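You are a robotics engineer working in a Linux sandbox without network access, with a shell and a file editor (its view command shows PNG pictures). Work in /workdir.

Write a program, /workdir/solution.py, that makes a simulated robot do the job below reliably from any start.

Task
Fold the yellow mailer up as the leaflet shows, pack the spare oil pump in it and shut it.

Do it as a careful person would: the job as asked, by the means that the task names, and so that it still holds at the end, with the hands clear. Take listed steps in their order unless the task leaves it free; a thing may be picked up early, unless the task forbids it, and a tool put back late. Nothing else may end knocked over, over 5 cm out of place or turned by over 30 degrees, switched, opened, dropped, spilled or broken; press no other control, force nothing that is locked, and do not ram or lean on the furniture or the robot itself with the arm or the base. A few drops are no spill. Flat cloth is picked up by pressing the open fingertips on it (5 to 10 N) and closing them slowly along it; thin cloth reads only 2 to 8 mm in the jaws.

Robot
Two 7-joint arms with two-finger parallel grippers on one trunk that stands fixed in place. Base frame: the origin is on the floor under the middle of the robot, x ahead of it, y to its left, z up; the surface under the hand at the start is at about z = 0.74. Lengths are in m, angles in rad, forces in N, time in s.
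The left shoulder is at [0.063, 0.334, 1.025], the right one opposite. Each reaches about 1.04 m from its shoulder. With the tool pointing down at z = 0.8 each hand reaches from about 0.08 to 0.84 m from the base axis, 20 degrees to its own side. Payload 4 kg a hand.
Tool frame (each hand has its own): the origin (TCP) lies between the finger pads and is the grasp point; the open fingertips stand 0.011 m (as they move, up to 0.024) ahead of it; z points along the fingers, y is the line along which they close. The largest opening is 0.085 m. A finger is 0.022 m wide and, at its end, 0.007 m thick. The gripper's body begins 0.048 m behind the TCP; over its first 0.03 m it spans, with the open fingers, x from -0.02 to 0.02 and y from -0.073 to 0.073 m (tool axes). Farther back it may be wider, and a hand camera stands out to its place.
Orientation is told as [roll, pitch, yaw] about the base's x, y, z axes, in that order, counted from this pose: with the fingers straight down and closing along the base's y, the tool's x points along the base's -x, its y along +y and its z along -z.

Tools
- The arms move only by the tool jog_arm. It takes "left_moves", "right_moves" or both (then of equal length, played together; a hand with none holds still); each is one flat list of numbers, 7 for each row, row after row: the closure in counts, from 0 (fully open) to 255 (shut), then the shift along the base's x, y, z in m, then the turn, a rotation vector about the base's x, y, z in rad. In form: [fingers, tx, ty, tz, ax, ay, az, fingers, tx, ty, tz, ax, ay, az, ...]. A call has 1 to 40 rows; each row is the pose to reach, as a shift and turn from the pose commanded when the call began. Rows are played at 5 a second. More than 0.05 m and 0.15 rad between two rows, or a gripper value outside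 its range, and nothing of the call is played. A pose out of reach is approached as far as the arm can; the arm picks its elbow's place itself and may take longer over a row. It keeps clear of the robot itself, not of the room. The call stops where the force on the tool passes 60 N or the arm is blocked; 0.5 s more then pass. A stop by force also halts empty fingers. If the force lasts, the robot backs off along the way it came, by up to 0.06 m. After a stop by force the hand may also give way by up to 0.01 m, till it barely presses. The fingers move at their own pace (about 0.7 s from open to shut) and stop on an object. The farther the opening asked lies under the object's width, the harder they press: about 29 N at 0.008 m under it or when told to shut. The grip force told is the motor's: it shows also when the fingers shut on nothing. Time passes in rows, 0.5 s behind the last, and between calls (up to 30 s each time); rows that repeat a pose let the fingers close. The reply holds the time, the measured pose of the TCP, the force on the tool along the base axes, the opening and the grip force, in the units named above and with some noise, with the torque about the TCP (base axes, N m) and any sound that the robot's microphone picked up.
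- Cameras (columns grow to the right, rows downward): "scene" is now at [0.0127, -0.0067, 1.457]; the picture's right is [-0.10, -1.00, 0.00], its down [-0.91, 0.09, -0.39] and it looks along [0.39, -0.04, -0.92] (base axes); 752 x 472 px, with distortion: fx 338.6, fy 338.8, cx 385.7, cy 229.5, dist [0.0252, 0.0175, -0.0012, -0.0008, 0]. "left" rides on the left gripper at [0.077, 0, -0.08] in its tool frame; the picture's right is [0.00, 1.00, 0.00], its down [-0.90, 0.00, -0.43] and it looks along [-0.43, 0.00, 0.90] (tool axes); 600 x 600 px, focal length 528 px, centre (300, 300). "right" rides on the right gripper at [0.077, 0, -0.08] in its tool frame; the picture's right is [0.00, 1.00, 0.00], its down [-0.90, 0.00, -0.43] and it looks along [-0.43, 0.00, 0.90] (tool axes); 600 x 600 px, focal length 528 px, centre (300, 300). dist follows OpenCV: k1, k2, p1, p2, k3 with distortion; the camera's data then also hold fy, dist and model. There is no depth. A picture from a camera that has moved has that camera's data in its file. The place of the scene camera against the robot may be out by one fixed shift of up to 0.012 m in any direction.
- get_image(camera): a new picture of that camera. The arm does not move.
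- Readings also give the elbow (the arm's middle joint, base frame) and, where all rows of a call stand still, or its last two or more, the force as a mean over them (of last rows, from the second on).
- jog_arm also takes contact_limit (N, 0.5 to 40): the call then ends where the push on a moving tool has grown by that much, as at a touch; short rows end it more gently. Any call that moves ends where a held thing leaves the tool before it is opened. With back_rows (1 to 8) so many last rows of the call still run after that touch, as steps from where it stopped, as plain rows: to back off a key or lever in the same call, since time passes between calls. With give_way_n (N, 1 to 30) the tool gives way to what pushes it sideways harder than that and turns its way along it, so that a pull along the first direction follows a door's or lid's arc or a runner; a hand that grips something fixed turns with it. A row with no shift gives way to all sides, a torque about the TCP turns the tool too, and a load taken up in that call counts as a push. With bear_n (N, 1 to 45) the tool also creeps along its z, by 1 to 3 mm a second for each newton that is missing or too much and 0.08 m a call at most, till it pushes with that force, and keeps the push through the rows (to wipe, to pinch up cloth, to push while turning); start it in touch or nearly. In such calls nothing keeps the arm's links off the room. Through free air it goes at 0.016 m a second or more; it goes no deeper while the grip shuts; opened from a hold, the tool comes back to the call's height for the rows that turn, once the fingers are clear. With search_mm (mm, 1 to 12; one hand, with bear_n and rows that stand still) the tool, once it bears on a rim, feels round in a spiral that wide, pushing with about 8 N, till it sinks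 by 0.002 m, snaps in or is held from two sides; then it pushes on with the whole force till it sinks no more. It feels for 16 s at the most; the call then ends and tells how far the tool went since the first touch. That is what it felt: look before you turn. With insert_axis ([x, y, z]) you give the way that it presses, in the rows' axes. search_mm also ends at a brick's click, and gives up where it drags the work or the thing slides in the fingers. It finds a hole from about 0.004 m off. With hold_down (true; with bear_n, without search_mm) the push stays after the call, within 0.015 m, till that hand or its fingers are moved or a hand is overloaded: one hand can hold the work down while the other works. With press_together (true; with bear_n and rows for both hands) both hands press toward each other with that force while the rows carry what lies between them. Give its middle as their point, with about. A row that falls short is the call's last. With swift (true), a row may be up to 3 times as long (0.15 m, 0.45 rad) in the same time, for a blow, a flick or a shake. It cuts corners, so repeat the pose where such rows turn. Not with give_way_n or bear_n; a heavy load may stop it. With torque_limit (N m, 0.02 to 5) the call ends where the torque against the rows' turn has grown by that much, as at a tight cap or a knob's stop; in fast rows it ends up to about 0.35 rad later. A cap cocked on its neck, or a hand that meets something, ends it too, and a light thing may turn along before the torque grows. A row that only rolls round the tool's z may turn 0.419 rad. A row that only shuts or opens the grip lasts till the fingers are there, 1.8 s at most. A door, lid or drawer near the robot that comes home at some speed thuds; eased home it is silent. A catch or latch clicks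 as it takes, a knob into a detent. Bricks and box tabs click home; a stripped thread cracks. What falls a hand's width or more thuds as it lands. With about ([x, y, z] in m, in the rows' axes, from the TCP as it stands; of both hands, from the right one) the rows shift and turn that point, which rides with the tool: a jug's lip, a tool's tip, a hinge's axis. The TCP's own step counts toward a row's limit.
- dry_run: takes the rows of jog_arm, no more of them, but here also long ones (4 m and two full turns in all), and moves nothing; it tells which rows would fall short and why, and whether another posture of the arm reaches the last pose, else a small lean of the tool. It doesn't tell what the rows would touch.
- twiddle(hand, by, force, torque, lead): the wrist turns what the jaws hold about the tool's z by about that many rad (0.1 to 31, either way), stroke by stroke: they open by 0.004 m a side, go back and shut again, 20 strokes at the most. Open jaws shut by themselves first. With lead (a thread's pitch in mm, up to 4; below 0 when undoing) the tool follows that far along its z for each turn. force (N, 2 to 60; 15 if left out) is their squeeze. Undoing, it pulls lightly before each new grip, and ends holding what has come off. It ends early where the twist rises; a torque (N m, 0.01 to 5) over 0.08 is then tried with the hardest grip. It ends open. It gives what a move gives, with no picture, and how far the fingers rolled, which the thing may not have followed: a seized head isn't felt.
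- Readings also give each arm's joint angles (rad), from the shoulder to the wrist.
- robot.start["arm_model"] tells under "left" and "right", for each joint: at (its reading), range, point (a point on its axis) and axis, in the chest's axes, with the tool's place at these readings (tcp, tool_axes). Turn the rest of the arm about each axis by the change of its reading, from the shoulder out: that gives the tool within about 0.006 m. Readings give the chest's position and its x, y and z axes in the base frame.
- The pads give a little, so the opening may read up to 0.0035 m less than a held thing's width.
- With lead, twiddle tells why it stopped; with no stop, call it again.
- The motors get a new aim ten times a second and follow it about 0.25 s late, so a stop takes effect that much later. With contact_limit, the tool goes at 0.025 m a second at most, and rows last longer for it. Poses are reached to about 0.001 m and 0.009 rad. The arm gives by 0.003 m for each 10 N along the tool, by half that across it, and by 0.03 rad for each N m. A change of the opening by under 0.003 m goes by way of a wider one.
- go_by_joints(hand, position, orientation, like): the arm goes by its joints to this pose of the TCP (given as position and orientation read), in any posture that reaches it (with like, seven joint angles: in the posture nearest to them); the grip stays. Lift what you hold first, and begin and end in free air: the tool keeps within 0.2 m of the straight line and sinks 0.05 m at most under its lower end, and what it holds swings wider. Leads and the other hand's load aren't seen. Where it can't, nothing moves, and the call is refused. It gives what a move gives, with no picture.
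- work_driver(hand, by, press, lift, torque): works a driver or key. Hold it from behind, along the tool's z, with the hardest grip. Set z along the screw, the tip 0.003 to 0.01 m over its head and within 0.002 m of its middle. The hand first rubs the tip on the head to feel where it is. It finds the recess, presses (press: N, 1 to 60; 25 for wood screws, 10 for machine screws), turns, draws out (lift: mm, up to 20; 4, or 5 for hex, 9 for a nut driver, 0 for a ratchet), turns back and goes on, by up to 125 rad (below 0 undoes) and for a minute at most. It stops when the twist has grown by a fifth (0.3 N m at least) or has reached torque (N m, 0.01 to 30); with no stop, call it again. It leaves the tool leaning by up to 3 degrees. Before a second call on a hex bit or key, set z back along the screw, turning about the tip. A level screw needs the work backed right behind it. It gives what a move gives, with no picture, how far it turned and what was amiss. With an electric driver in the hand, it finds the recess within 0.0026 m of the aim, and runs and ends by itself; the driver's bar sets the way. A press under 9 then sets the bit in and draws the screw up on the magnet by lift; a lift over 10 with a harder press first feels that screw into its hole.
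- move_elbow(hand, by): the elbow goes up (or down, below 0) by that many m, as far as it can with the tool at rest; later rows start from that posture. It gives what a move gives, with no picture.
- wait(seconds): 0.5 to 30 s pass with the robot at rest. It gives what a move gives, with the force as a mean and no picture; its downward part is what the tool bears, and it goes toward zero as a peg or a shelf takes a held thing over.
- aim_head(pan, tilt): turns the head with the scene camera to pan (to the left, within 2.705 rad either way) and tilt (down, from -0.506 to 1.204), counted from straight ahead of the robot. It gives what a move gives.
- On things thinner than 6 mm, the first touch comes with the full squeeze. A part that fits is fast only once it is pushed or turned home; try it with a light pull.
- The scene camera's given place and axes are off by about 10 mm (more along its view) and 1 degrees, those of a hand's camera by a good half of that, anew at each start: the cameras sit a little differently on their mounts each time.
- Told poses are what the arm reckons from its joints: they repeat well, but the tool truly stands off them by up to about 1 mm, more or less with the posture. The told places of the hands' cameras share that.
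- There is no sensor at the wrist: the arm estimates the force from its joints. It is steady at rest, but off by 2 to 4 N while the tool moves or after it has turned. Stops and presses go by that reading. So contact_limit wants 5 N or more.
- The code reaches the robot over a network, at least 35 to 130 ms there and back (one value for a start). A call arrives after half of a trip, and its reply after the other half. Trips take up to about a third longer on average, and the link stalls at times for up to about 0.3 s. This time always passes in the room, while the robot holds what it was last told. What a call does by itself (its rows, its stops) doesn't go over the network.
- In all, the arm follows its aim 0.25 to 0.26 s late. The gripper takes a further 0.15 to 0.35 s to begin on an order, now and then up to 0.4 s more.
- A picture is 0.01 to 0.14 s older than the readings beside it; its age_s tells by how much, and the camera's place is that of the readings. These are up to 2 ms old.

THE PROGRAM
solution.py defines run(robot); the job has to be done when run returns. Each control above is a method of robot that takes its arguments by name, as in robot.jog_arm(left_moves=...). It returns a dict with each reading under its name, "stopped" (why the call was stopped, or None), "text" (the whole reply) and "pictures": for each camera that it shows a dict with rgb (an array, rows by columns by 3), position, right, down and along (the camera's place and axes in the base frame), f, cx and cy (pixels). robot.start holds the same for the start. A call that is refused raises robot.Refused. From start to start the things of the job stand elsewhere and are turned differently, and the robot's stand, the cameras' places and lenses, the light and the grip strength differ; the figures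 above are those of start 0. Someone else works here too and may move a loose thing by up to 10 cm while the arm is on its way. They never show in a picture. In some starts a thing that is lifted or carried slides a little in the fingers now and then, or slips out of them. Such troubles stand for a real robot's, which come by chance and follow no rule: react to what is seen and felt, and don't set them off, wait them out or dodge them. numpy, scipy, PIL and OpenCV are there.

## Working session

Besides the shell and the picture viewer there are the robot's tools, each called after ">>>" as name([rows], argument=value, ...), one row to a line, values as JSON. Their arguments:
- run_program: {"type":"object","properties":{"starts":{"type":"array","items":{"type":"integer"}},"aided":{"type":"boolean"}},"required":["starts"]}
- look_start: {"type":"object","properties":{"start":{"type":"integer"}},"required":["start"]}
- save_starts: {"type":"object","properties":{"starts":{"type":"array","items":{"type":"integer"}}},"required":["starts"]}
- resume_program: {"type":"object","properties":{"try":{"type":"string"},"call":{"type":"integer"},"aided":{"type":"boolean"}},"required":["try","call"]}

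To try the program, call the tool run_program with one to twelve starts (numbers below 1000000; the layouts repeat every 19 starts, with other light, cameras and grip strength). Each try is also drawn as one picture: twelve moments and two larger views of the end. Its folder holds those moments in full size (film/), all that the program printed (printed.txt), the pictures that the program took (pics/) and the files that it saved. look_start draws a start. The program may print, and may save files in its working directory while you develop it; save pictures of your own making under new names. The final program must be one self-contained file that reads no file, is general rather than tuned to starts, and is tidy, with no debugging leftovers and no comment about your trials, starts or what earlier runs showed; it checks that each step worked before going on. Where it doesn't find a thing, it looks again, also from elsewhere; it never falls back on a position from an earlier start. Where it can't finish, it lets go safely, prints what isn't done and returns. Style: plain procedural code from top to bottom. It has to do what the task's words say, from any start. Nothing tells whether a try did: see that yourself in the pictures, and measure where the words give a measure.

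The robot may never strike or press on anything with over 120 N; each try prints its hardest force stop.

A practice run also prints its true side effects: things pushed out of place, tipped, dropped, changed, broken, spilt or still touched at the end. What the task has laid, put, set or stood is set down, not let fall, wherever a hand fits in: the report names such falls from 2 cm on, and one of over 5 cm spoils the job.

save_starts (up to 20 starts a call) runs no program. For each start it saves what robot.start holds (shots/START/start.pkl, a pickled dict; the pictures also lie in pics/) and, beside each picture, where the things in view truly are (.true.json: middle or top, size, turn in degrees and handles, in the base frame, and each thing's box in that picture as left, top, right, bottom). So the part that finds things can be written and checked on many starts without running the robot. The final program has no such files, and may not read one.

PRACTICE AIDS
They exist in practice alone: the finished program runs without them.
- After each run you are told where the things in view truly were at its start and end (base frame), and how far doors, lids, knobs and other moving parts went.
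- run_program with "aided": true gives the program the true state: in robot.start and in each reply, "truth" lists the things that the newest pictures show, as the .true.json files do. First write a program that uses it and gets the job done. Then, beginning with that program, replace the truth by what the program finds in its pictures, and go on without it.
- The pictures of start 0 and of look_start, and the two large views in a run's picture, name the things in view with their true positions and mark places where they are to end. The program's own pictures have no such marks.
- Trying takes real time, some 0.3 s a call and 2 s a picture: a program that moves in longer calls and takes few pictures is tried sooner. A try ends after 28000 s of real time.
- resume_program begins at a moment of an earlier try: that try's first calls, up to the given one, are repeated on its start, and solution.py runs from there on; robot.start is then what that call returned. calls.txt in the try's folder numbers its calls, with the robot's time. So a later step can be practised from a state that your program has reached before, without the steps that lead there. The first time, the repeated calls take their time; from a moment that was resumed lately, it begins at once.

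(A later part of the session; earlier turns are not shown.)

>>> run_program(starts=[0], aided=true)

```text
start 0: the program ran to its end; ended at 25 s after 24 calls; force stops 0; side effects: none; picture: runs/003_start0/film.png
truly, at the start (base frame, m): yellow mailer middle [0.459, 0.181, 0.741], turned -92.0 degrees; spare oil pump middle [0.448, -0.183, 0.757], turned 137.0 degrees; yellow mailer inside top [0.463, 0.181, 0.743], turned -92.0 degrees; yellow mailer left inner wall middle [0.466, 0.358, 0.741], turned to 0.0 degrees (shut 90.0, open 0.0); yellow mailer left wall top middle [0.465, 0.328, 0.741], turned to 0.0 degrees (shut 90.0, open 0.0); yellow mailer left outer wall middle [0.464, 0.297, 0.741], turned to -0.0 degrees (shut 90.0, open 0.0); yellow mailer right inner wall middle [0.451, 0.004, 0.741], turned to 0.0 degrees (shut 90.0, open 0.0); yellow mailer left back ear middle [0.546, 0.287, 0.741], turned to 0.0 degrees (shut 90.0, open 0.0); yellow mailer right wall top middle [0.452, 0.035, 0.741], turned to 0.0 degrees (shut 90.0, open 0.0); yellow mailer left front ear middle [0.381, 0.295, 0.741], turned to -0.0 degrees (shut 90.0, open 0.0); yellow mailer left lid wing middle [0.63, 0.271, 0.741], turned to 0.0 degrees (shut 90.0, open 0.0); yellow mailer right back ear middle [0.537, 0.068, 0.741], turned to 0.0 degrees (shut 90.0, open 0.0); yellow mailer right outer wall middle [0.454, 0.065, 0.741], turned to -0.0 degrees (shut 90.0, open 0.0); yellow mailer back wall middle [0.543, 0.178, 0.741], turned to -0.0 degrees (shut 90.0, open 0.0); yellow mailer right lid wing middle [0.622, 0.077, 0.741], turned to 0.0 degrees (shut 90.0, open 0.0); yellow mailer front wall middle [0.375, 0.185, 0.741], turned to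 0.0 degrees (shut 90.0, open 0.0)
truly, at the end (base frame, m): yellow mailer middle [0.459, 0.181, 0.741], turned -92.0 degrees; spare oil pump middle [0.448, -0.183, 0.757], turned 137.0 degrees; yellow mailer inside top [0.463, 0.181, 0.743], turned -92.0 degrees; yellow mailer lid middle [0.625, 0.174, 0.741], turned to -0.0 degrees (shut 90.0, open 0.0); yellow mailer tuck flap middle [0.703, 0.171, 0.741], turned to -0.0 degrees (shut 90.0, open 0.0); yellow mailer back wall middle [0.543, 0.178, 0.741], turned to -0.0 degrees (shut 90.0, open 0.0); yellow mailer left lid wing middle [0.63, 0.271, 0.741], turned to 0.0 degrees (shut 90.0, open 0.0); yellow mailer right lid wing middle [0.622, 0.077, 0.741], turned to 0.0 degrees (shut 90.0, open 0.0); yellow mailer left back ear middle [0.546, 0.287, 0.741], turned to 0.0 degrees (shut 90.0, open 0.0); yellow mailer right back ear middle [0.537, 0.068, 0.741], turned to 0.0 degrees (shut 90.0, open 0.0); yellow mailer left outer wall middle [0.464, 0.297, 0.741], turned to -0.0 degrees (shut 90.0, open 0.0); yellow mailer right outer wall middle [0.454, 0.065, 0.741], turned to -0.0 degrees (shut 90.0, open 0.0); yellow mailer left wall top middle [0.465, 0.328, 0.741], turned to 0.0 degrees (shut 90.0, open 0.0); mailer leaflet middle [0.871, 0.097, 0.873], turned -99.0 degrees; yellow mailer right wall top middle [0.452, 0.035, 0.741], turned to 0.0 degrees (shut 90.0, open 0.0); yellow mailer left inner wall middle [0.466, 0.358, 0.741], turned to 0.0 degrees (shut 90.0, open 0.0)
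truly, parts that move: yellow mailer left inner wall turns from 90 (shut) to 0 (open) degrees: 0 at the start, 0 to 0 on the way, 0 at the end; yellow mailer left wall top turns from 90 (shut) to 0 (open) degrees: 0 at the start, 0 to 0 on the way, 0 at the end; yellow mailer left outer wall turns from 90 (shut) to 0 (open) degrees: -0 at the start, -0 to -0 on the way, -0 at the end; yellow mailer right inner wall turns from 90 (shut) to 0 (open) degrees: 0 at the start, 0 to 0 on the way, 0 at the end; yellow mailer left back ear turns from 90 (shut) to 0 (open) degrees: 0 at the start, 0 to 0 on the way, 0 at the end; yellow mailer right wall top turns from 90 (shut) to 0 (open) degrees: 0 at the start, 0 to 0 on the way, 0 at the end; yellow mailer left front ear turns from 90 (shut) to 0 (open) degrees: -0 at the start, -0 to -0 on the way, -0 at the end; yellow mailer left lid wing turns from 90 (shut) to 0 (open) degrees: 0 at the start, 0 to 0 on the way, 0 at the end
7, 0.177, 0.741], 'now': -0.0, 'shut_open': [90.0, 0.0]}, {'name': 'yellow mailer tuck flap', 'centre': [0.703, 0.171, 0.741], 'handles': [[0.72, 0.17, 0.741]], 'moves': 'turns', 'axis': [-0.04, -1.0, 0.0], 'pivot': [0.679, 0.172, 0.741], 'now': -0.0, 'shut_open': [90.0, 0.0]}, {'name': 'yellow mailer back wall', 'centre': [0.543, 0.178, 0.741], 'moves': 'turns', 'axis': [-0.04, -1.0, 0.0], 'pivot': [0.515, 0.179, 0.741], 'now': -0.0, 'shut_open': [90.0, 0.0]}, {'name': 'yellow mailer left lid wing', 'centre': [0.63, 0.271, 0.741], 'handles': [[0.643, 0.289, 0.741]], 'moves': 'turns', 'axis': [1.0, -0.04, 0.0], 'pivot': [0.627, 0.251, 0.741], 'now': 0.0, 'shut_open': [90.0, 0.0]}, {'name': 'yellow mailer right lid wing', 'centre': [0.622, 0.077, 0.741], 'handles': [[0.633, 0.059, 0.741]], 'moves':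 'turns', 'axis': [-1.0, 0.04, 0.0], 'pivot': [0.62, 0.097, 0.741], 'now': 0.0, 'shut_open': [90.0, 0.0]}, {'name': 'yellow mailer left back ear', 'centre': [0.546, 0.287, 0.741], 'handles': [[0.543, 0.307, 0.741]], 'moves': 'turns', 'axis': [1.0, -0.04, 0.0], 'pivot': [0.547, 0.263, 0.741], 'now': 0.0, 'shut_open': [90.0, 0.0]}, {'name': 'yellow mailer right back ear', 'centre': [0.537, 0.068, 0.741], 'handles': [[0.532, 0.049, 0.741]], 'moves': 'turns', 'axis': [-1.0, 0.04, 0.0], 'pivot': [0.54, 0.093, 0.741], 'now': 0.0, 'shut_open': [90.0, 0.0]}, {'name': 'yellow mailer left outer wall', 'centre': [0.464, 0.297, 0.741], 'moves': 'turns', 'axis': [1.0, -0.04, 0.0], 'pivot': [0.462, 0.27, 0.741], 'now': -0.0, 'shut_open': [90.0, 0.0]}, {'name': 'yellow mailer right outer wall', 'centre': [0.454, 0.065, 0.741], 'moves': 'turns', 'axis': [-1.0, 0.04, 0.0], 'pivot': [0.455, 0.093, 0.741], 'now': -0.0, 'shut_open': [90.0, 0.0]}, {'name': 'yellow mailer left wall top', 'centre': [0.465, 0.328, 0.741], 'moves': 'turns', 'axis': [1.0, -0.04, 0.0], 'pivot': [0.465, 0.325, 0.741], 'now': 0.0, 'shut_open': [90.0, 0.0]}, {'name': 'mailer leaflet', 'centre': [0.871, 0.097, 0.873], 'size': [0.42, 0.193, 0.265], 'yaw': -99.0, 'tilt': 0, 'foot_top_z': [0.74, 1.005]}, {'name': 'yellow mailer right wall top', 'centre': [0.452, 0.035, 0.741], 'moves': 'turns', 'axis': [-1.0, 0.04, 0.0], 'pivot': [0.452, 0.038, 0.741], 'now': 0.0, 'shut_open': [90.0, 0.0]}, {'name': 'yellow mailer left inner wall', 'centre': [0.466, 0.358, 0.741], 'handles': [[0.467, 0.378, 0.741]], 'moves': 'turns', 'axis': [1.0, -0.04, 0.0], 'pivot': [0.465, 0.331, 0.741], 'now': 0.0, 'shut_open': [90.0, 0.0]}]
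```

```bash
cd /workdir; ls -R runs/003_start0; cat runs/003_start0/calls.txt | cut -c1-200; head -c 3000 runs/003_start0/printed.txt
```

```text
runs/003_start0:
calls.txt
film
film.png
pics
printed.txt
solution.py

runs/003_start0/film:
00_0s.png
01_0s.png
02_5s.png
03_5s.png
04_11s.png
05_11s.png
06_20s.png
07_20s.png
08_25s.png
09_25s.png
10_25s.png
11_25s.png

runs/003_start0/pics:
000_left.json
000_left.png
000_right.json
000_right.png
000_scene.json
000_scene.png
005_left.json
005_left.png
007_left.json
007_left.png
009_left.json
009_left.png
011_left.json
011_left.png
014_left.json
014_left.png
016_left.json
016_left.png
018_left.json
018_left.png
021_left.json
021_left.png
023_left.json
023_left.png
025_left.json
025_left.png
028_left.json
028_left.png
1 1.9 s jog_arm
2 3.2 s aim_head
3 5.2 s jog_arm
4 5.3 s get_image
5 6.9 s jog_arm
6 7.0 s get_image
7 8.2 s jog_arm
8 8.3 s get_image
9 9.5 s jog_arm
10 9.6 s get_image
11 10.8 s jog_arm
12 10.9 s get_image
13 12.5 s jog_arm
14 12.6 s get_image
15 13.8 s jog_arm
16 13.9 s get_image
17 19.6 s jog_arm
18 19.7 s get_image
19 21.5 s jog_arm
20 21.6 s get_image
21 23.0 s jog_arm
22 23.1 s get_image
23 25.0 s jog_arm
24 25.1 s get_image
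clock: 1.9
left_position: [0.5054, 0.3717, 1.029]
left_orientation: [0.0, -0.002, 0.0]
left_wrist_force: [0.3, -0.3, -0.2]
left_torque: [0.08, 0.08, -0.07]
left_finger_gap: 0.0852
left_grip_force: 0.1
left_joint angles: [0.599, 0.492, 1.096, 1.513, -0.44, 1.403, -2.62]
left_elbow: [0.2328, 0.222, 1.3929]
right_position: [0.4996, -0.3003, 1.0503]
right_orientation: [0.002, -0.005, 0.004]
right_wrist_force: [-1.7, 1.4, -1.1]
right_torque: [-0.3, -0.07, 0.01]
right_finger_gap: 0.0852
right_grip_force: 0.1
right_joint angles: [-0.48, 0.435, -0.836, 1.44, 0.321, 1.403, 2.784]
right_elbow: [0.21, -0.416, 1.4081]
right joints allow a turn about the tool's z of: [6.283, -0.873]
chest position: [-0.0001, 0.0001, 1.0249]
chest axes: [[1.0, 0.0, 0.0], [0.0, 1.0, 0.0], [0.0, 0.0, 1.0]]
head pan, tilt: [-0.098, 1.166] dict_keys(['stopped', 'text', 'clock', 'left_position', 'left_orientation', 'left_wrist_force', 'left_torque', 'left_finger_gap', 'left_grip_force', 'left_joint angles', 'left_elbow', 'right_position', 'right_orientation', 'right_wrist_force', 'right_torque', 'right_finger_gap', 'right_grip_force', 'right_joint angles', 'right_elbow', "right joints allow a turn about the tool's z of", 'chest position', 'chest axes', 'head pan, tilt', 'truth', 'pictures']) dict_keys([])
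clock: 3.2
left_position: [0.5054, 0.3717, 1.029]
left_orientation: [0.002, -0.002, 0.0]
left_wrist_force: [0.3, 0.0, 0.1]
left_torque: [0.03, 0.06, -0.07]
left_finger_gap: 0.0852
left_grip_force: 0.0
left_joint angles: [0.599, 0.492, 1.096, 1.513, -0.44, 1.403, -2.62]
left_elbow: [0.2328, 0.222, 1.3929]
right_position: [0.5001, -0.3, 1.0497]
right_orientation: [-0.002, -0.002, 0.002]
right_wrist_force: [-2.3, 0.7, -0.8]
right_torque: [-0.1, -0.16, -0.01]
right_finger_gap: 0.0852
right_grip_force: 0.1
right_joint angles: [-0.473, 0.438, -0.833, 1.436, 0.325, 1.407, 2.78]
right_elbow: [0.2109, -0.416, 1.408]
chest position: [-0.0001, 0.0001, 1.0249]
chest axes: [[1.0, 0.0, 0.0], [0.0, 1.0, 0.0], [0.0, 0.0, 1.0]]
head pan, tilt: [0.15, 0.702]
clock: 5.2
left_position: [0.6199, 0.14, 1.0003]
left_orientation: [0.005, -0.745, -0.002]
left_wrist_force: [1.8, 1.5, 2.1]
left_torque: [0.09, 0.33, -0.27]
left_finger_gap: 0.0852
left_grip_force: 0.2
left_joint angles: [1.302, 0.592, 1.213, 1.887, -0.888, 0.384, -2.78]
left_elbow: [0.1329, 0.1019, 1.371]
right_position: [0.5001, -0.2999, 1.0497]
right_orientation: [-0.002, -0.002, 0.002]
right_wrist_force: [-2.3, 0.7, -2.5]
right_torque: [-0.2, -0.11, -0.16]
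right_finger_gap: 0.0852
right_grip_force: 0.0
right_joint angles: [-0.473, 0.438, -0.833, 1.436, 0.325, 1.407, 2.78]
right_elbow: [0.2109, -0.416, 1.408]
left joints allow a turn about the tool's z of: [6.283, -0.524]
chest position: [-0.0001, 0.0001, 1.0249]
chest axes: [[1.0, 0.0, 0.0], [0.0, 1.0, 0.0], [0.0, 0.0, 1.0]]
head pan, tilt: [0.15, 0.7] dict_keys([])
clock: 6.9
left_position: [0.68, 0.2609, 1.0002]
left_orientation: [0.002, -0.745, -0.002]
left_wrist_force: [2.2, 2.0, 0.5]
```

View /workdir/runs/003_start0/film.png

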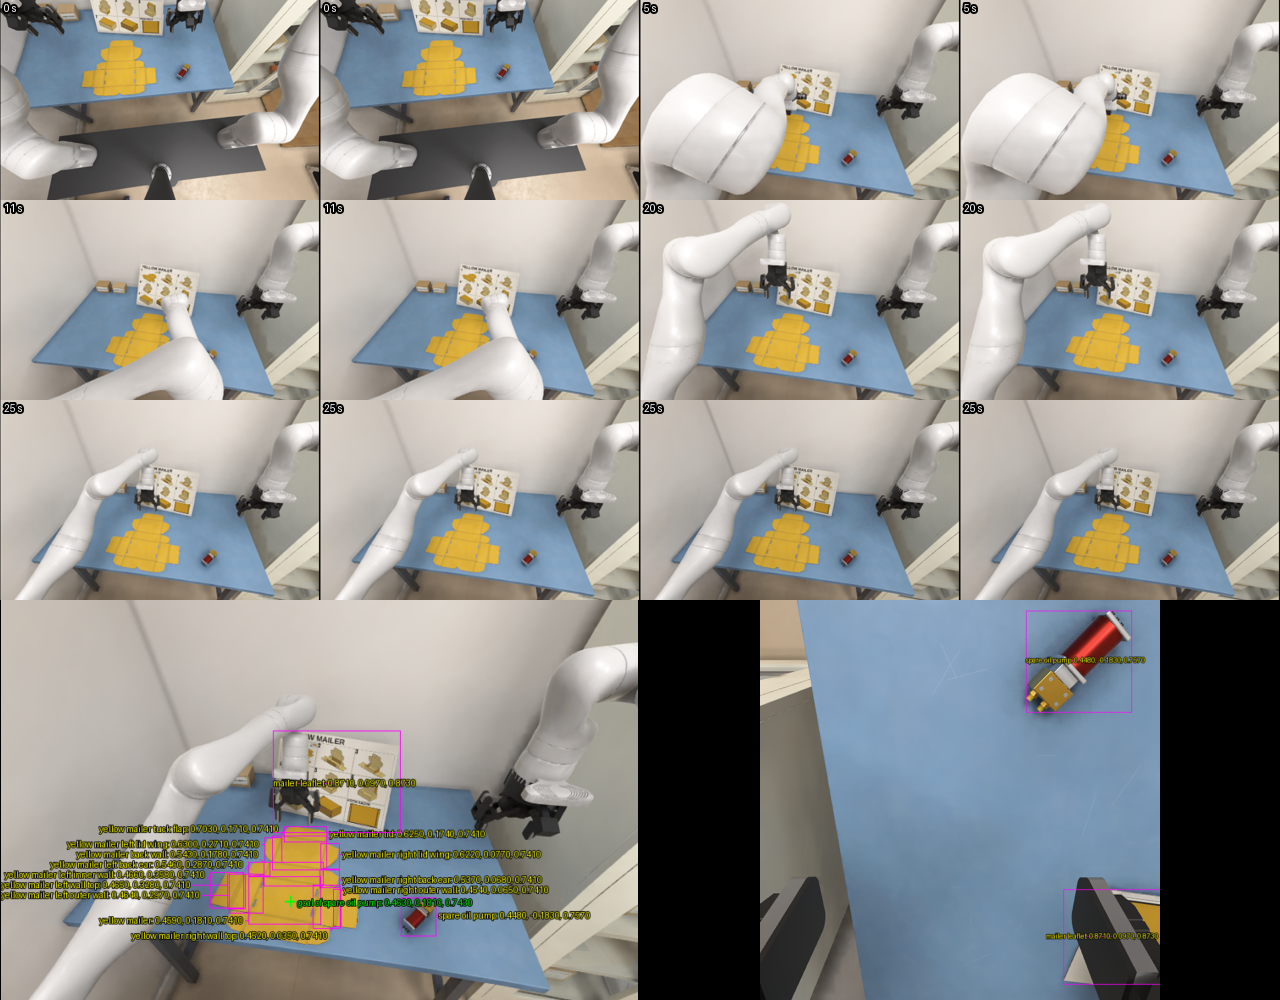

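```bash
cd /workdir; cat > mont.py <<'EOF'
import sys
from PIL import Image
def mont(out,files,cols=3,rot=0,scale=1):
    ims=[Image.open(f).convert('RGB') for f in files]
    if rot: ims=[i.rotate(rot) for i in ims]
    if scale!=1: ims=[i.resize((int(i.width*scale),int(i.height*scale)),Image.LANCZOS) for i in ims]
    w=max(i.width for i in ims);h=max(i.height for i in ims)
    M=Image.new('RGB',(w*min(cols,len(ims)),h*((len(ims)+cols-1)//cols)))
    for j,im in enumerate(ims): M.paste(im,((j%cols)*w,(j//cols)*h))
    M.save(out)
if __name__=='__main__':
    mont(sys.argv[1],sys.argv[5:],int(sys.argv[2]),int(sys.argv[3]),float(sys.argv[4]))
EOF
P=runs/003_start0/pics; python3 mont.py v/a.png 3 180 1 $P/007_left.png $P/009_left.png $P/011_left.png $P/018_left.png $P/016_left.png $P/014_left.png;  python3 mont.py v/b.png 2 180 1 $P/02[1358]_left.png
```

```text
(no output)
```

View /workdir/v/a.png

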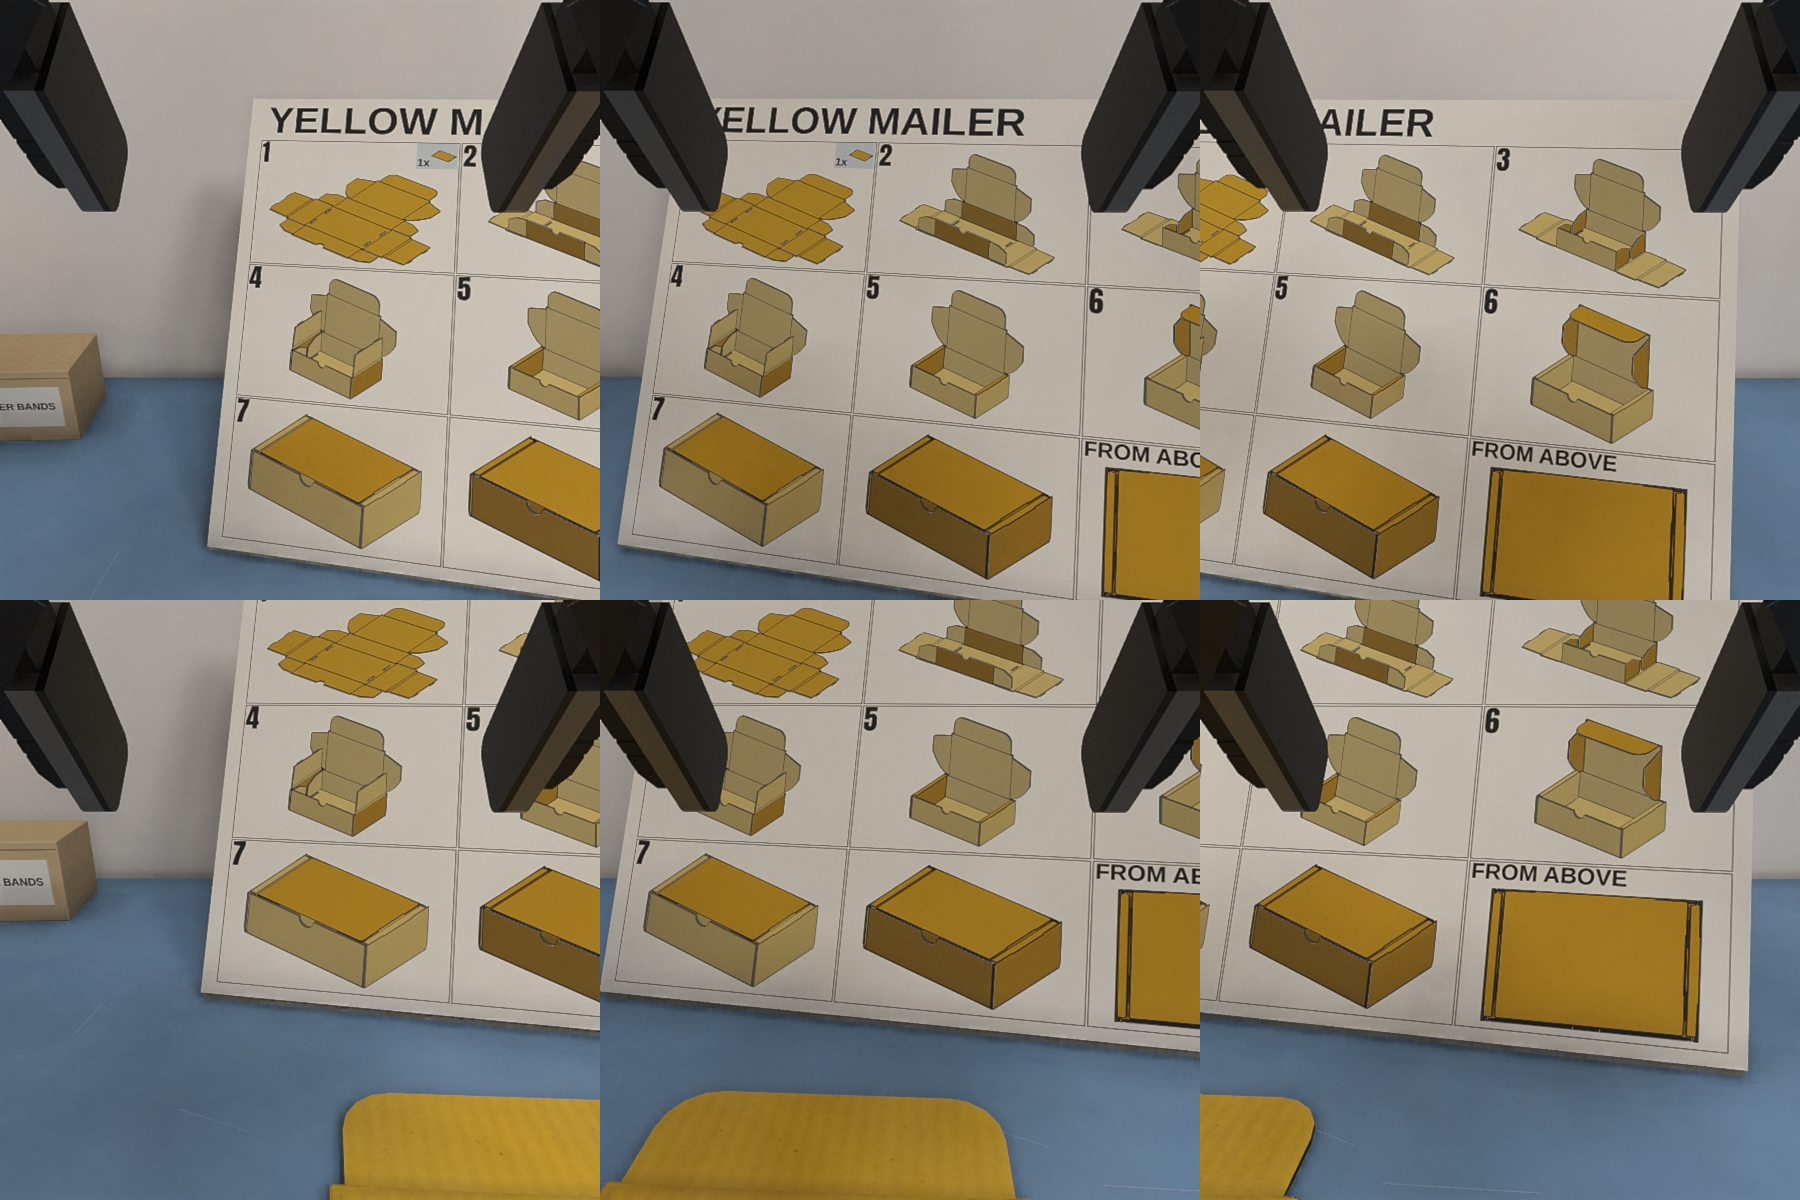

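View /workdir/v/b.png

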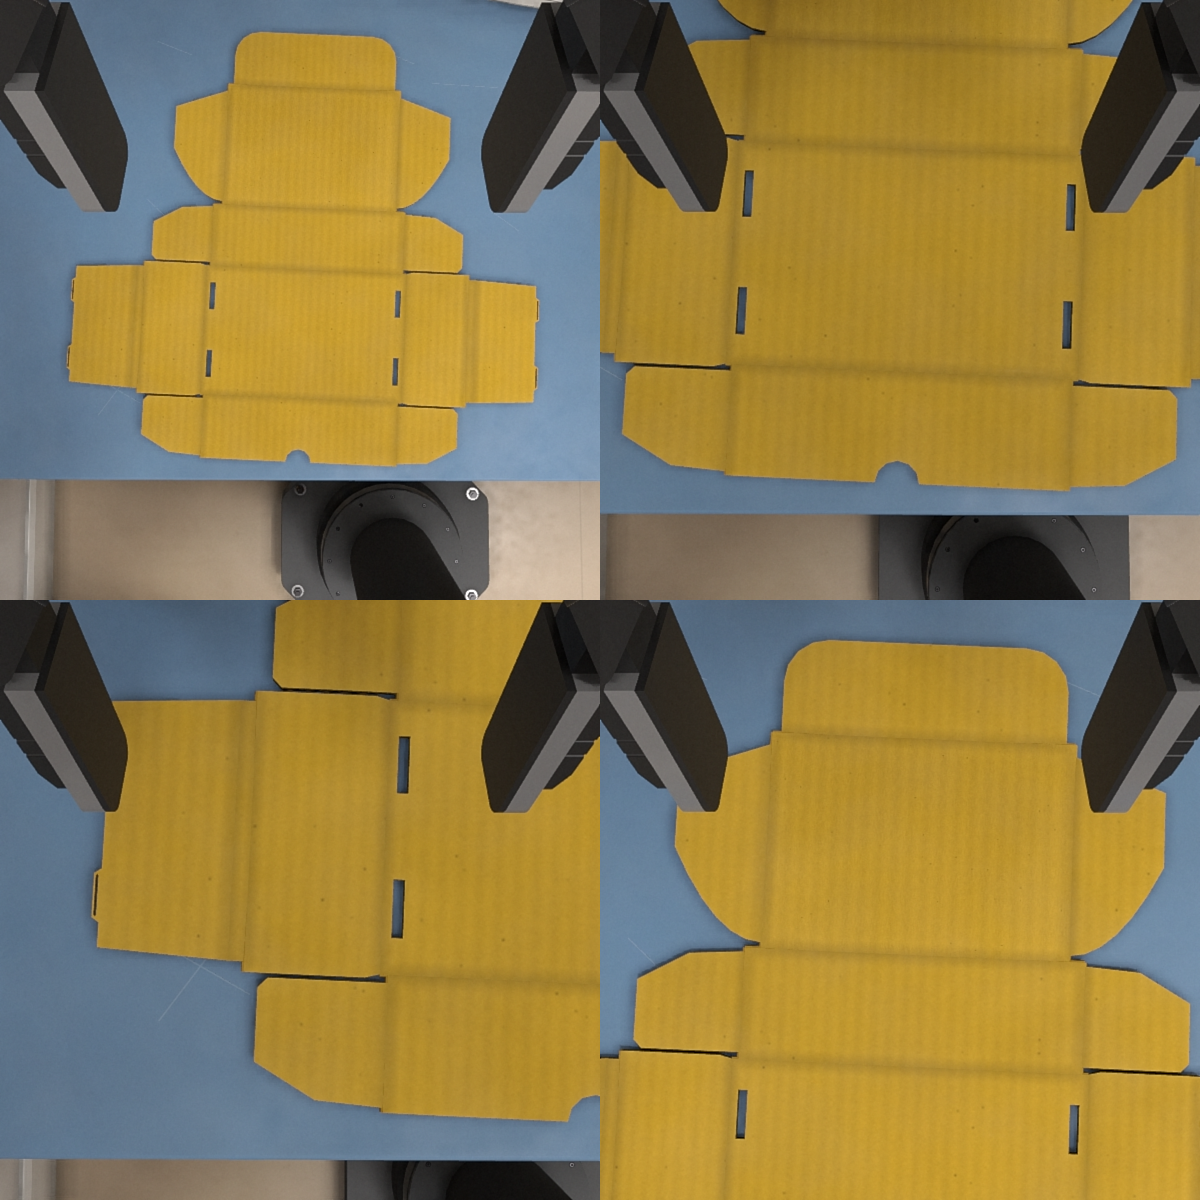

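```bash
cd /workdir; cat > rect.py <<'EOF'
import json,numpy as np,cv2
from PIL import Image
def load(f):
    c=json.load(open(f.replace('.png','.json'))); c['rgb']=np.array(Image.open(f).convert('RGB')); return c
def proj(c,P):
    d=P-np.array(c['position']); z=d@np.array(c['along'])
    x=d@np.array(c['right'])/z; y=d@np.array(c['down'])/z
    if 'dist' in c:
        k1,k2,p1,p2,k3=c['dist']; r=x*x+y*y; s=1+k1*r+k2*r*r+k3*r**3
        x,y=x*s+2*p1*x*y+p2*(r+2*x*x), y*s+p1*(r+2*y*y)+2*p2*x*y
    return np.stack([c['cx']+c['f']*x,c['cy']+c.get('fy',c['f'])*y],-1)
def rect(c,o,a,ur,vr,res,z=0.743):
    u=np.arange(ur[1],ur[0],-res); v=np.arange(vr[1],vr[0],-res)
    U,V=np.meshgrid(u,v,indexing='ij')
    P=np.stack([o[0]+U*np.cos(a)-V*np.sin(a),o[1]+U*np.sin(a)+V*np.cos(a),U*0+z],-1)
    q=proj(c,P).astype(np.float32)-0.5
    return cv2.remap(c['rgb'],q[...,0],q[...,1],cv2.INTER_CUBIC)
def grid(im,ur,vr,res,st=0.01):
    im=im.copy(); o=im.copy()
    for u in np.arange(np.ceil(ur[0]/st)*st,ur[1],st):
        y=int(round((ur[1]-u)/res)); cv2.line(o,(0,y),(im.shape[1],y),(0,0,0),1); cv2.putText(im,'%d'%round(u*1000),(0,y+4),0,0.4,(255,255,255));cv2.putText(o,'%d'%round(u*1000),(0,y+4),0,0.4,(255,255,255))
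    for v in np.arange(np.ceil(vr[0]/st)*st,vr[1],st):
        x=int(round((vr[1]-v)/res)); cv2.line(o,(x,0),(x,im.shape[0]),(0,0,0),1); cv2.putText(im,'%d'%round(v*1000),(x-10,12),0,0.35,(255,255,255));cv2.putText(o,'%d'%round(v*1000),(x-10,12),0,0.35,(255,255,255))
    return cv2.addWeighted(im,.75,o,.25,0)
EOF
python3 -c "
from rect import *
P='runs/003_start0/pics/'
o=(0.4587,0.1813);a=np.radians(-2.4)
c=load(P+'021_left.png')
ur=(-0.13,0.29);vr=(-0.22,0.22)
Image.fromarray(grid(rect(c,o,a,ur,vr,0.0003),ur,vr,0.0003)).save('v/a.png')
"; grep -o "{'name': 'yellow mailer lid'[^}]*}" runs/003_start0/printed.txt
```

```text
{'name': 'yellow mailer lid', 'centre': [0.625, 0.174, 0.741], 'moves': 'turns', 'axis': [-0.04, -1.0, 0.0], 'pivot': [0.57, 0.177, 0.741], 'now': -0.0, 'shut_open': [90.0, 0.0]}
```

View /workdir/v/a.png

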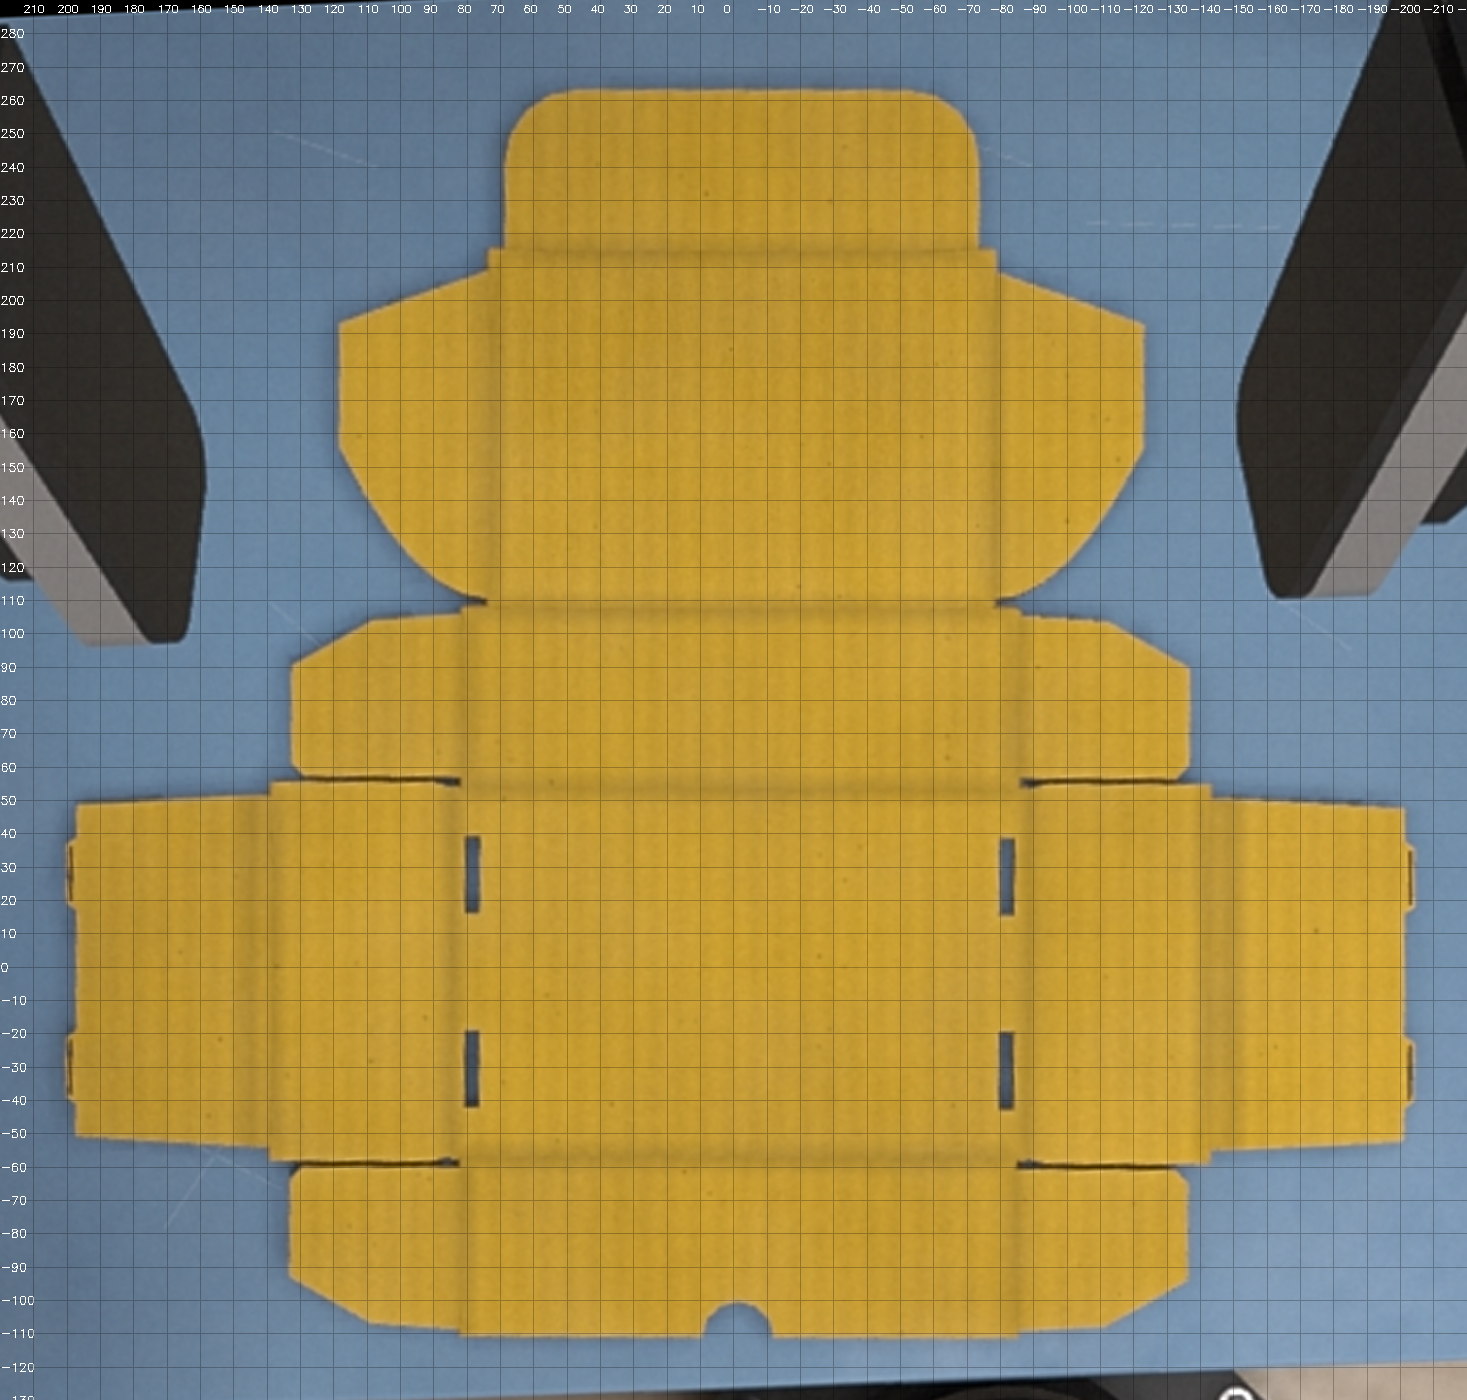

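```bash
cd /workdir; cat > base.py <<'EOF'
import numpy as np, cv2, time
from scipy.spatial.transform import Rotation as Rot
R0=np.diag([-1.,1,-1])
D=np.radians
HANDS=('left','right')
def rv(v): return Rot.from_rotvec(v).as_matrix()
def rpy2R(o): return Rot.from_euler('xyz',o).as_matrix()@R0
def R2rpy(R): return Rot.from_matrix(R@R0.T).as_euler('xyz')
def A(*x): return np.array(x,float)
def Rx(d): return rv([D(d),0,0])
def Ry(d): return rv([0,D(d),0])
def Rz(d): return rv([0,0,D(d)])
class S: pass
def init(robot):
    S.robot=robot; S.last=robot.start; S.T={}
    S.p={h:np.array(robot.start[h+'_position']) for h in HANDS}
    S.R={h:rpy2R(robot.start[h+'_orientation']) for h in HANDS}
    S.g={h:int(round(np.clip(255*(1-robot.start[h+'_finger_gap']/0.085),0,255))) for h in HANDS}
    note(robot.start)
def note(r):
    S.last=r
    for t in r.get('truth',[]): S.T[t['name'].replace('yellow mailer ','')]=t
    return r
def short(n): return ''.join(w[0] for w in n.split()) if n!='lid' else 'lid'
def log(tag=''):
    r=S.last
    cur={t['name'].replace('yellow mailer ',''):t for t in r.get('truth',[])}
    s=' '.join('%s=%.0f'%(short(n),t['now']) for n,t in sorted(cur.items()) if 'now' in t and abs(t['now'])>0.7)
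    m=cur.get('yellow mailer')
    print('%-10s t=%.0f'%(tag,r['clock']),s,'| M',m and (m['centre'],m['yaw'],m['tilt']),'| FL',r['left_wrist_force'],'FR',r['right_wrist_force'],r['stopped'] or '')
def truth_frame():
    T=S.T
    c=np.mean([T[n]['pivot'] for n in('left outer wall','right outer wall','front wall','back wall')],0)
    d=np.array(T['left inner wall']['handles'][0])-np.array(T['right inner wall']['handles'][0])
    S.o=A(c[0],c[1],0.74); S.Q=rv([0,0,np.arctan2(-d[0],d[1])])
def reach(g):
    gap=0.085*(1-g/255)
    return 0.024-0.013*((gap/0.085)**2*1.2-0.2*gap/0.085)
def W(tip,R,g=255,off=(0,0,0)):
    "pose in base frame from fingertip point (mm, mailer frame), turn R (mailer frame, from straight down)"
    Rw=S.Q@R@R0
    p=S.o+S.Q@(np.array(tip,float)/1000)-Rw@(A(0,0,reach(g))+np.array(off)/1000)
    return (p,Rw,g)
def cur(h): return (S.p[h],S.R[h],S.g[h])
def move(left=None,right=None,v=0.03,w=0.12,hold=0,**kw):
    ways={h:x for h,x in zip(HANDS,(left,right)) if x is not None}
    ways={h:(x if isinstance(x,list) else [x]) for h,x in ways.items()}
    K=max(len(x) for x in ways.values())
    rows={h:[] for h in ways}; at={h:cur(h) for h in ways}
    for k in range(K):
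        to={h:x[min(k,len(x)-1)] for h,x in ways.items()}
        dw={h:Rot.from_matrix(to[h][1]@at[h][1].T).as_rotvec() for h in ways}
        n=int(max(max(1,np.ceil(np.linalg.norm(to[h][0]-at[h][0])/v),np.ceil(np.linalg.norm(dw[h])/w)) for h in ways))
        for h in ways:
            for i in range(1,n+1):
                f=i/n; rows[h].append((at[h][0]+f*(to[h][0]-at[h][0]),rv(f*dw[h])@at[h][1],at[h][2]+f*(to[h][2]-at[h][2])))
        at=to
    for h in ways: rows[h]+=[rows[h][-1]]*hold
    N=len(next(iter(rows.values())))
    i=0
    while i<N:
        j=min(i+40,N)
        for h in ways:
            for k in range(i,j):
                if Rot.from_matrix(rows[h][k][1]@S.R[h].T).magnitude()>2.9: j=k;break
        a={h+'_moves':[float(x) for p,R,g in rows[h][i:j] for x in (round(g),*(p-S.p[h]),*Rot.from_matrix(R@S.R[h].T).as_rotvec())] for h in ways}
        r=note(S.robot.jog_arm(**a,**kw))
        for h in ways: S.p[h],S.R[h],S.g[h]=rows[h][j-1]
        extra=[l for l in r['text'].split('\n') if not any(l.startswith(k) for k in r if k not in('stopped','text'))]
        if extra: print('   TEXT',extra)
        if r['stopped']:
            for h in ways: S.p[h]=np.array(r[h+'_position']);S.R[h]=rpy2R(r[h+'_orientation'])
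            return r
        i=j
    return r
def tipM(h):
    r=S.last; R=rpy2R(r[h+'_orientation']); g=255*(1-r[h+'_finger_gap']/0.085)
    return np.round(1000*S.Q.T@(np.array(r[h+'_position'])+R@A(0,0,reach(g))-S.o),1)
def pic(c): return note(S.robot.get_image(camera=c))
def wait(s): return note(S.robot.wait(seconds=s))
EOF
cat base.py > solution.py; cat >> solution.py <<'EOF'
def run(robot):
    init(robot)
    note(robot.aim_head(pan=0.3,tilt=1.0)); pic('scene')
    truth_frame(); print(S.o,S.Q[:,0])
    RL=Rx(-30)@Rz(-90)
    move(left=W((25,65,120),RL),right=W((-120,-40,120),Rx(0)@Rz(-90)@np.eye(3)))
    pic('scene');pic('left');pic('right')
    move(left=W((25,65,15),RL))
    for z in (10,9,8,7,6,5,4):
        move(left=W((25,65,z),RL),hold=2); log('L%d'%z); print(tipM('left'))
    RR=Rx(0)@Rz(-90)
    move(right=W((-124,-50,10),RR))
    for z in (3,2,1,0,-1):
        move(right=W((-124,-50,z),RR),hold=2); log('R%d'%z); print(tipM('right'))
    move(right=W((-122,-50,0.5),RR))
    for u in (-119,-118,-117,-116):
        move(right=W((u,-50,0.5),RR),hold=2); log('Ru%d'%u); print(tipM('right'))
    pic('scene');pic('left');pic('right')
    for a in (5,10,15,20,30,40):
        move(right=W((-56.5-7-52.5*np.cos(D(a)),-50,0.5+52.5*np.sin(D(a))),RR),v=0.003); log('a%d'%a)
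    pic('scene');pic('left');pic('right')
    move(right=W((-130,-50,40),RR)); log('rel'); wait(5); log('wait')
EOF
```

```text
(no output)
```

>>> run_program(starts=[0], aided=true)

```text
start 0: the program ran to its end; ended at 44 s after 39 calls; force stops 0; side effects: spares mailer is still touched; picture: runs/004_start0/film.png
truly, at the start (base frame, m): yellow mailer middle [0.459, 0.181, 0.741], turned -92.0 degrees; spare oil pump middle [0.448, -0.183, 0.757], turned 137.0 degrees; yellow mailer inside top [0.463, 0.181, 0.743], turned -92.0 degrees; yellow mailer left inner wall middle [0.466, 0.358, 0.741], turned to 0.0 degrees (shut 90.0, open 0.0); yellow mailer left wall top middle [0.465, 0.328, 0.741], turned to 0.0 degrees (shut 90.0, open 0.0); yellow mailer left outer wall middle [0.464, 0.297, 0.741], turned to -0.0 degrees (shut 90.0, open 0.0); yellow mailer right inner wall middle [0.451, 0.004, 0.741], turned to 0.0 degrees (shut 90.0, open 0.0); yellow mailer left back ear middle [0.546, 0.287, 0.741], turned to 0.0 degrees (shut 90.0, open 0.0); yellow mailer right wall top middle [0.452, 0.035, 0.741], turned to 0.0 degrees (shut 90.0, open 0.0); yellow mailer left front ear middle [0.381, 0.295, 0.741], turned to -0.0 degrees (shut 90.0, open 0.0); yellow mailer left lid wing middle [0.63, 0.271, 0.741], turned to 0.0 degrees (shut 90.0, open 0.0); yellow mailer right back ear middle [0.537, 0.068, 0.741], turned to 0.0 degrees (shut 90.0, open 0.0); yellow mailer right outer wall middle [0.454, 0.065, 0.741], turned to -0.0 degrees (shut 90.0, open 0.0); yellow mailer back wall middle [0.543, 0.178, 0.741], turned to -0.0 degrees (shut 90.0, open 0.0); yellow mailer right lid wing middle [0.622, 0.077, 0.741],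 turned to 0.0 degrees (shut 90.0, open 0.0); yellow mailer front wall middle [0.375, 0.185, 0.741], turned to 0.0 degrees (shut 90.0, open 0.0)
truly, at the end (base frame, m): yellow mailer middle [0.459, 0.181, 0.741], turned -92.0 degrees; spare oil pump middle [0.448, -0.183, 0.757], turned 137.0 degrees; yellow mailer left outer wall middle [0.464, 0.297, 0.741], turned to 0.0 degrees (shut 90.0, open 0.0); yellow mailer left back ear middle [0.546, 0.287, 0.741], turned to 0.0 degrees (shut 90.0, open 0.0); yellow mailer left wall top middle [0.465, 0.328, 0.742], turned to -0.0 degrees (shut 90.0, open 0.0); yellow mailer front wall middle [0.375, 0.185, 0.742], turned to 0.0 degrees (shut 90.0, open 0.0); yellow mailer right front ear middle [0.371, 0.075, 0.742], turned to 0.0 degrees (shut 90.0, open 0.0); yellow mailer back wall middle [0.543, 0.178, 0.741], turned to 0.0 degrees (shut 90.0, open 0.0); yellow mailer left inner wall middle [0.466, 0.358, 0.742], turned to -0.0 degrees (shut 90.0, open 0.0); yellow mailer left front ear middle [0.381, 0.294, 0.741], turned to 0.0 degrees (shut 90.0, open 0.0); yellow mailer right outer wall middle [0.454, 0.065, 0.742], turned to -0.0 degrees (shut 90.0, open 0.0); yellow mailer lid middle [0.625, 0.174, 0.742], turned to -0.0 degrees (shut 90.0, open 0.0); yellow mailer right wall top middle [0.453, 0.035, 0.742], turned to -0.0 degrees (shut 90.0, open 0.0); yellow mailer right inner wall middle [0.451, 0.004, 0.742], turned to -0.0 degrees (shut 90.0, open 0.0); yellow mailer right back ear middle [0.537, 0.068, 0.742], turned to 0.0 degrees (shut 90.0, open 0.0); yellow mailer right lid wing middle [0.622, 0.077, 0.742], turned to -0.0 degrees (shut 90.0, open 0.0)
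truly, parts that move: yellow mailer left inner wall turns from 90 (shut) to 0 (open) degrees: 0 at the start, 0 to 0 on the way, -0 at the end; yellow mailer left wall top turns from 90 (shut) to 0 (open) degrees: 0 at the start, 0 to 0 on the way, -0 at the end; yellow mailer left outer wall turns from 90 (shut) to 0 (open) degrees: -0 at the start, -0 to -0 on the way, 0 at the end; yellow mailer right inner wall turns from 90 (shut) to 0 (open) degrees: 0 at the start, 0 to 0 on the way, -0 at the end; yellow mailer left back ear turns from 90 (shut) to 0 (open) degrees: 0 at the start, 0 to 0 on the way, 0 at the end; yellow mailer right wall top turns from 90 (shut) to 0 (open) degrees: 0 at the start, 0 to 0 on the way, -0 at the end; yellow mailer left front ear turns from 90 (shut) to 0 (open) degrees: -0 at the start, -0 to -0 on the way, 0 at the end; yellow mailer left lid wing turns from 90 (shut) to 0 (open) degrees: 0 at the start, 0 to 0 on the way, 0 at the end
 65.6  9.1]
L8         t=12  | M ([0.459, 0.181, 0.741], -92.0, 0) | FL [1.0, 2.5, 3.2] FR [-1.1, 1.4, -3.2] 
[24.9 65.6  8.4]
L7         t=13  | M ([0.459, 0.181, 0.741], -92.0, 0) | FL [0.6, 2.4, 5.5] FR [-1.4, 1.3, -2.4] 
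[24.9 65.6  8.3]
L6         t=14  | M ([0.459, 0.181, 0.741], -92.0, 0) | FL [0.4, 2.6, 7.7] FR [-2.0, 1.6, -2.2] 
[24.9 65.6  8.2]
L5         t=15  | M ([0.459, 0.181, 0.741], -92.0, 0) | FL [-0.2, 2.8, 10.2] FR [-1.6, 1.4, -1.7] 
[24.9 65.5  8.1]
L4         t=17  | M ([0.459, 0.181, 0.741], -92.0, 0) | FL [-0.6, 3.0, 12.3] FR [-1.6, 1.5, -1.0] 
[24.9 65.5  8.1]
R3         t=19  | M ([0.459, 0.181, 0.741], -92.0, 0) | FL [-1.0, 2.6, 11.5] FR [-1.6, 1.7, -2.0] 
[-124.1  -49.7    2.8]
R2         t=20  | M ([0.459, 0.181, 0.741], -92.0, 0) | FL [-0.9, 2.5, 11.6] FR [-3.4, 1.7, -2.4] 
[-124.2  -49.8    1.9]
R1         t=22  | M ([0.459, 0.181, 0.741], -92.0, 0) | FL [-0.9, 2.4, 11.9] FR [-2.2, 1.3, -2.9] 
[-124.4  -50.     1.1]
R0         t=23  | M ([0.459, 0.181, 0.741], -92.0, 0) | FL [-0.9, 2.3, 11.9] FR [-2.4, 0.5, -3.4] 
[-124.6  -50.     0.2]
R-1        t=24  | M ([0.459, 0.181, 0.741], -92.0, 0) | FL [-0.9, 2.3, 11.8] FR [-2.3, -0.1, -1.3] 
[-124.6  -50.     0.2]
Ru-119     t=26  | M ([0.459, 0.181, 0.741], -92.0, 0) | FL [-1.2, 2.4, 11.9] FR [-3.2, 2.5, -1.1] 
[-119.5  -50.1    0.5]
Ru-118     t=27  | M ([0.459, 0.181, 0.741], -92.0, 0) | FL [-1.3, 2.6, 11.8] FR [-3.4, 1.5, -1.7] 
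[-118.6  -49.9    1. ]
Ru-117     t=28  | M ([0.459, 0.181, 0.741], -92.0, 0) | FL [-1.1, 2.6, 11.8] FR [-2.7, 0.9, -1.8] 
[-117.9  -49.6    0.7]
Ru-116     t=30  | M ([0.459, 0.181, 0.741], -92.0, 0) | FL [-0.8, 2.6, 11.8] FR [-5.2, 0.6, 2.2] 
[-116.6  -49.8    2. ]
a5         t=31  | M ([0.459, 0.181, 0.741], -92.0, 0) | FL [-1.1, 2.5, 11.9] FR [-2.6, 0.6, -2.4] 
a10        t=32  | M ([0.459, 0.181, 0.741], -92.0, 0) | FL [-1.1, 2.9, 12.0] FR [-3.1, 2.7, -2.7] 
a15        t=33  | M ([0.459, 0.181, 0.741], -92.0, 0) | FL [-1.2, 3.1, 12.1] FR [-3.3, 2.2, -4.2] 
a20        t=34  | M ([0.459, 0.181, 0.741], -92.0, 0) | FL [-1.1, 2.8, 11.8] FR [-2.4, 2.3, -3.7] 
a30        t=35  | M ([0.459, 0.181, 0.741], -92.0, 0) | FL [-1.1, 2.9, 12.0] FR [-3.6, 0.8, -3.0] 
a40        t=37  | M ([0.459, 0.181, 0.741], -92.0, 0) | FL [-0.9, 2.7, 11.7] FR [-5.8, -0.6, -2.9] 
rel        t=38  | M ([0.459, 0.181, 0.741], -92.0, 0) | FL [-0.5, 2.8, 11.5] FR [-4.5, -0.3, -3.2] 
wait       t=44  | M ([0.459, 0.181, 0.741], -92.0, 0) | FL [-0.6, 2.5, 11.7] FR [-4.9, 2.3, -1.9]
```

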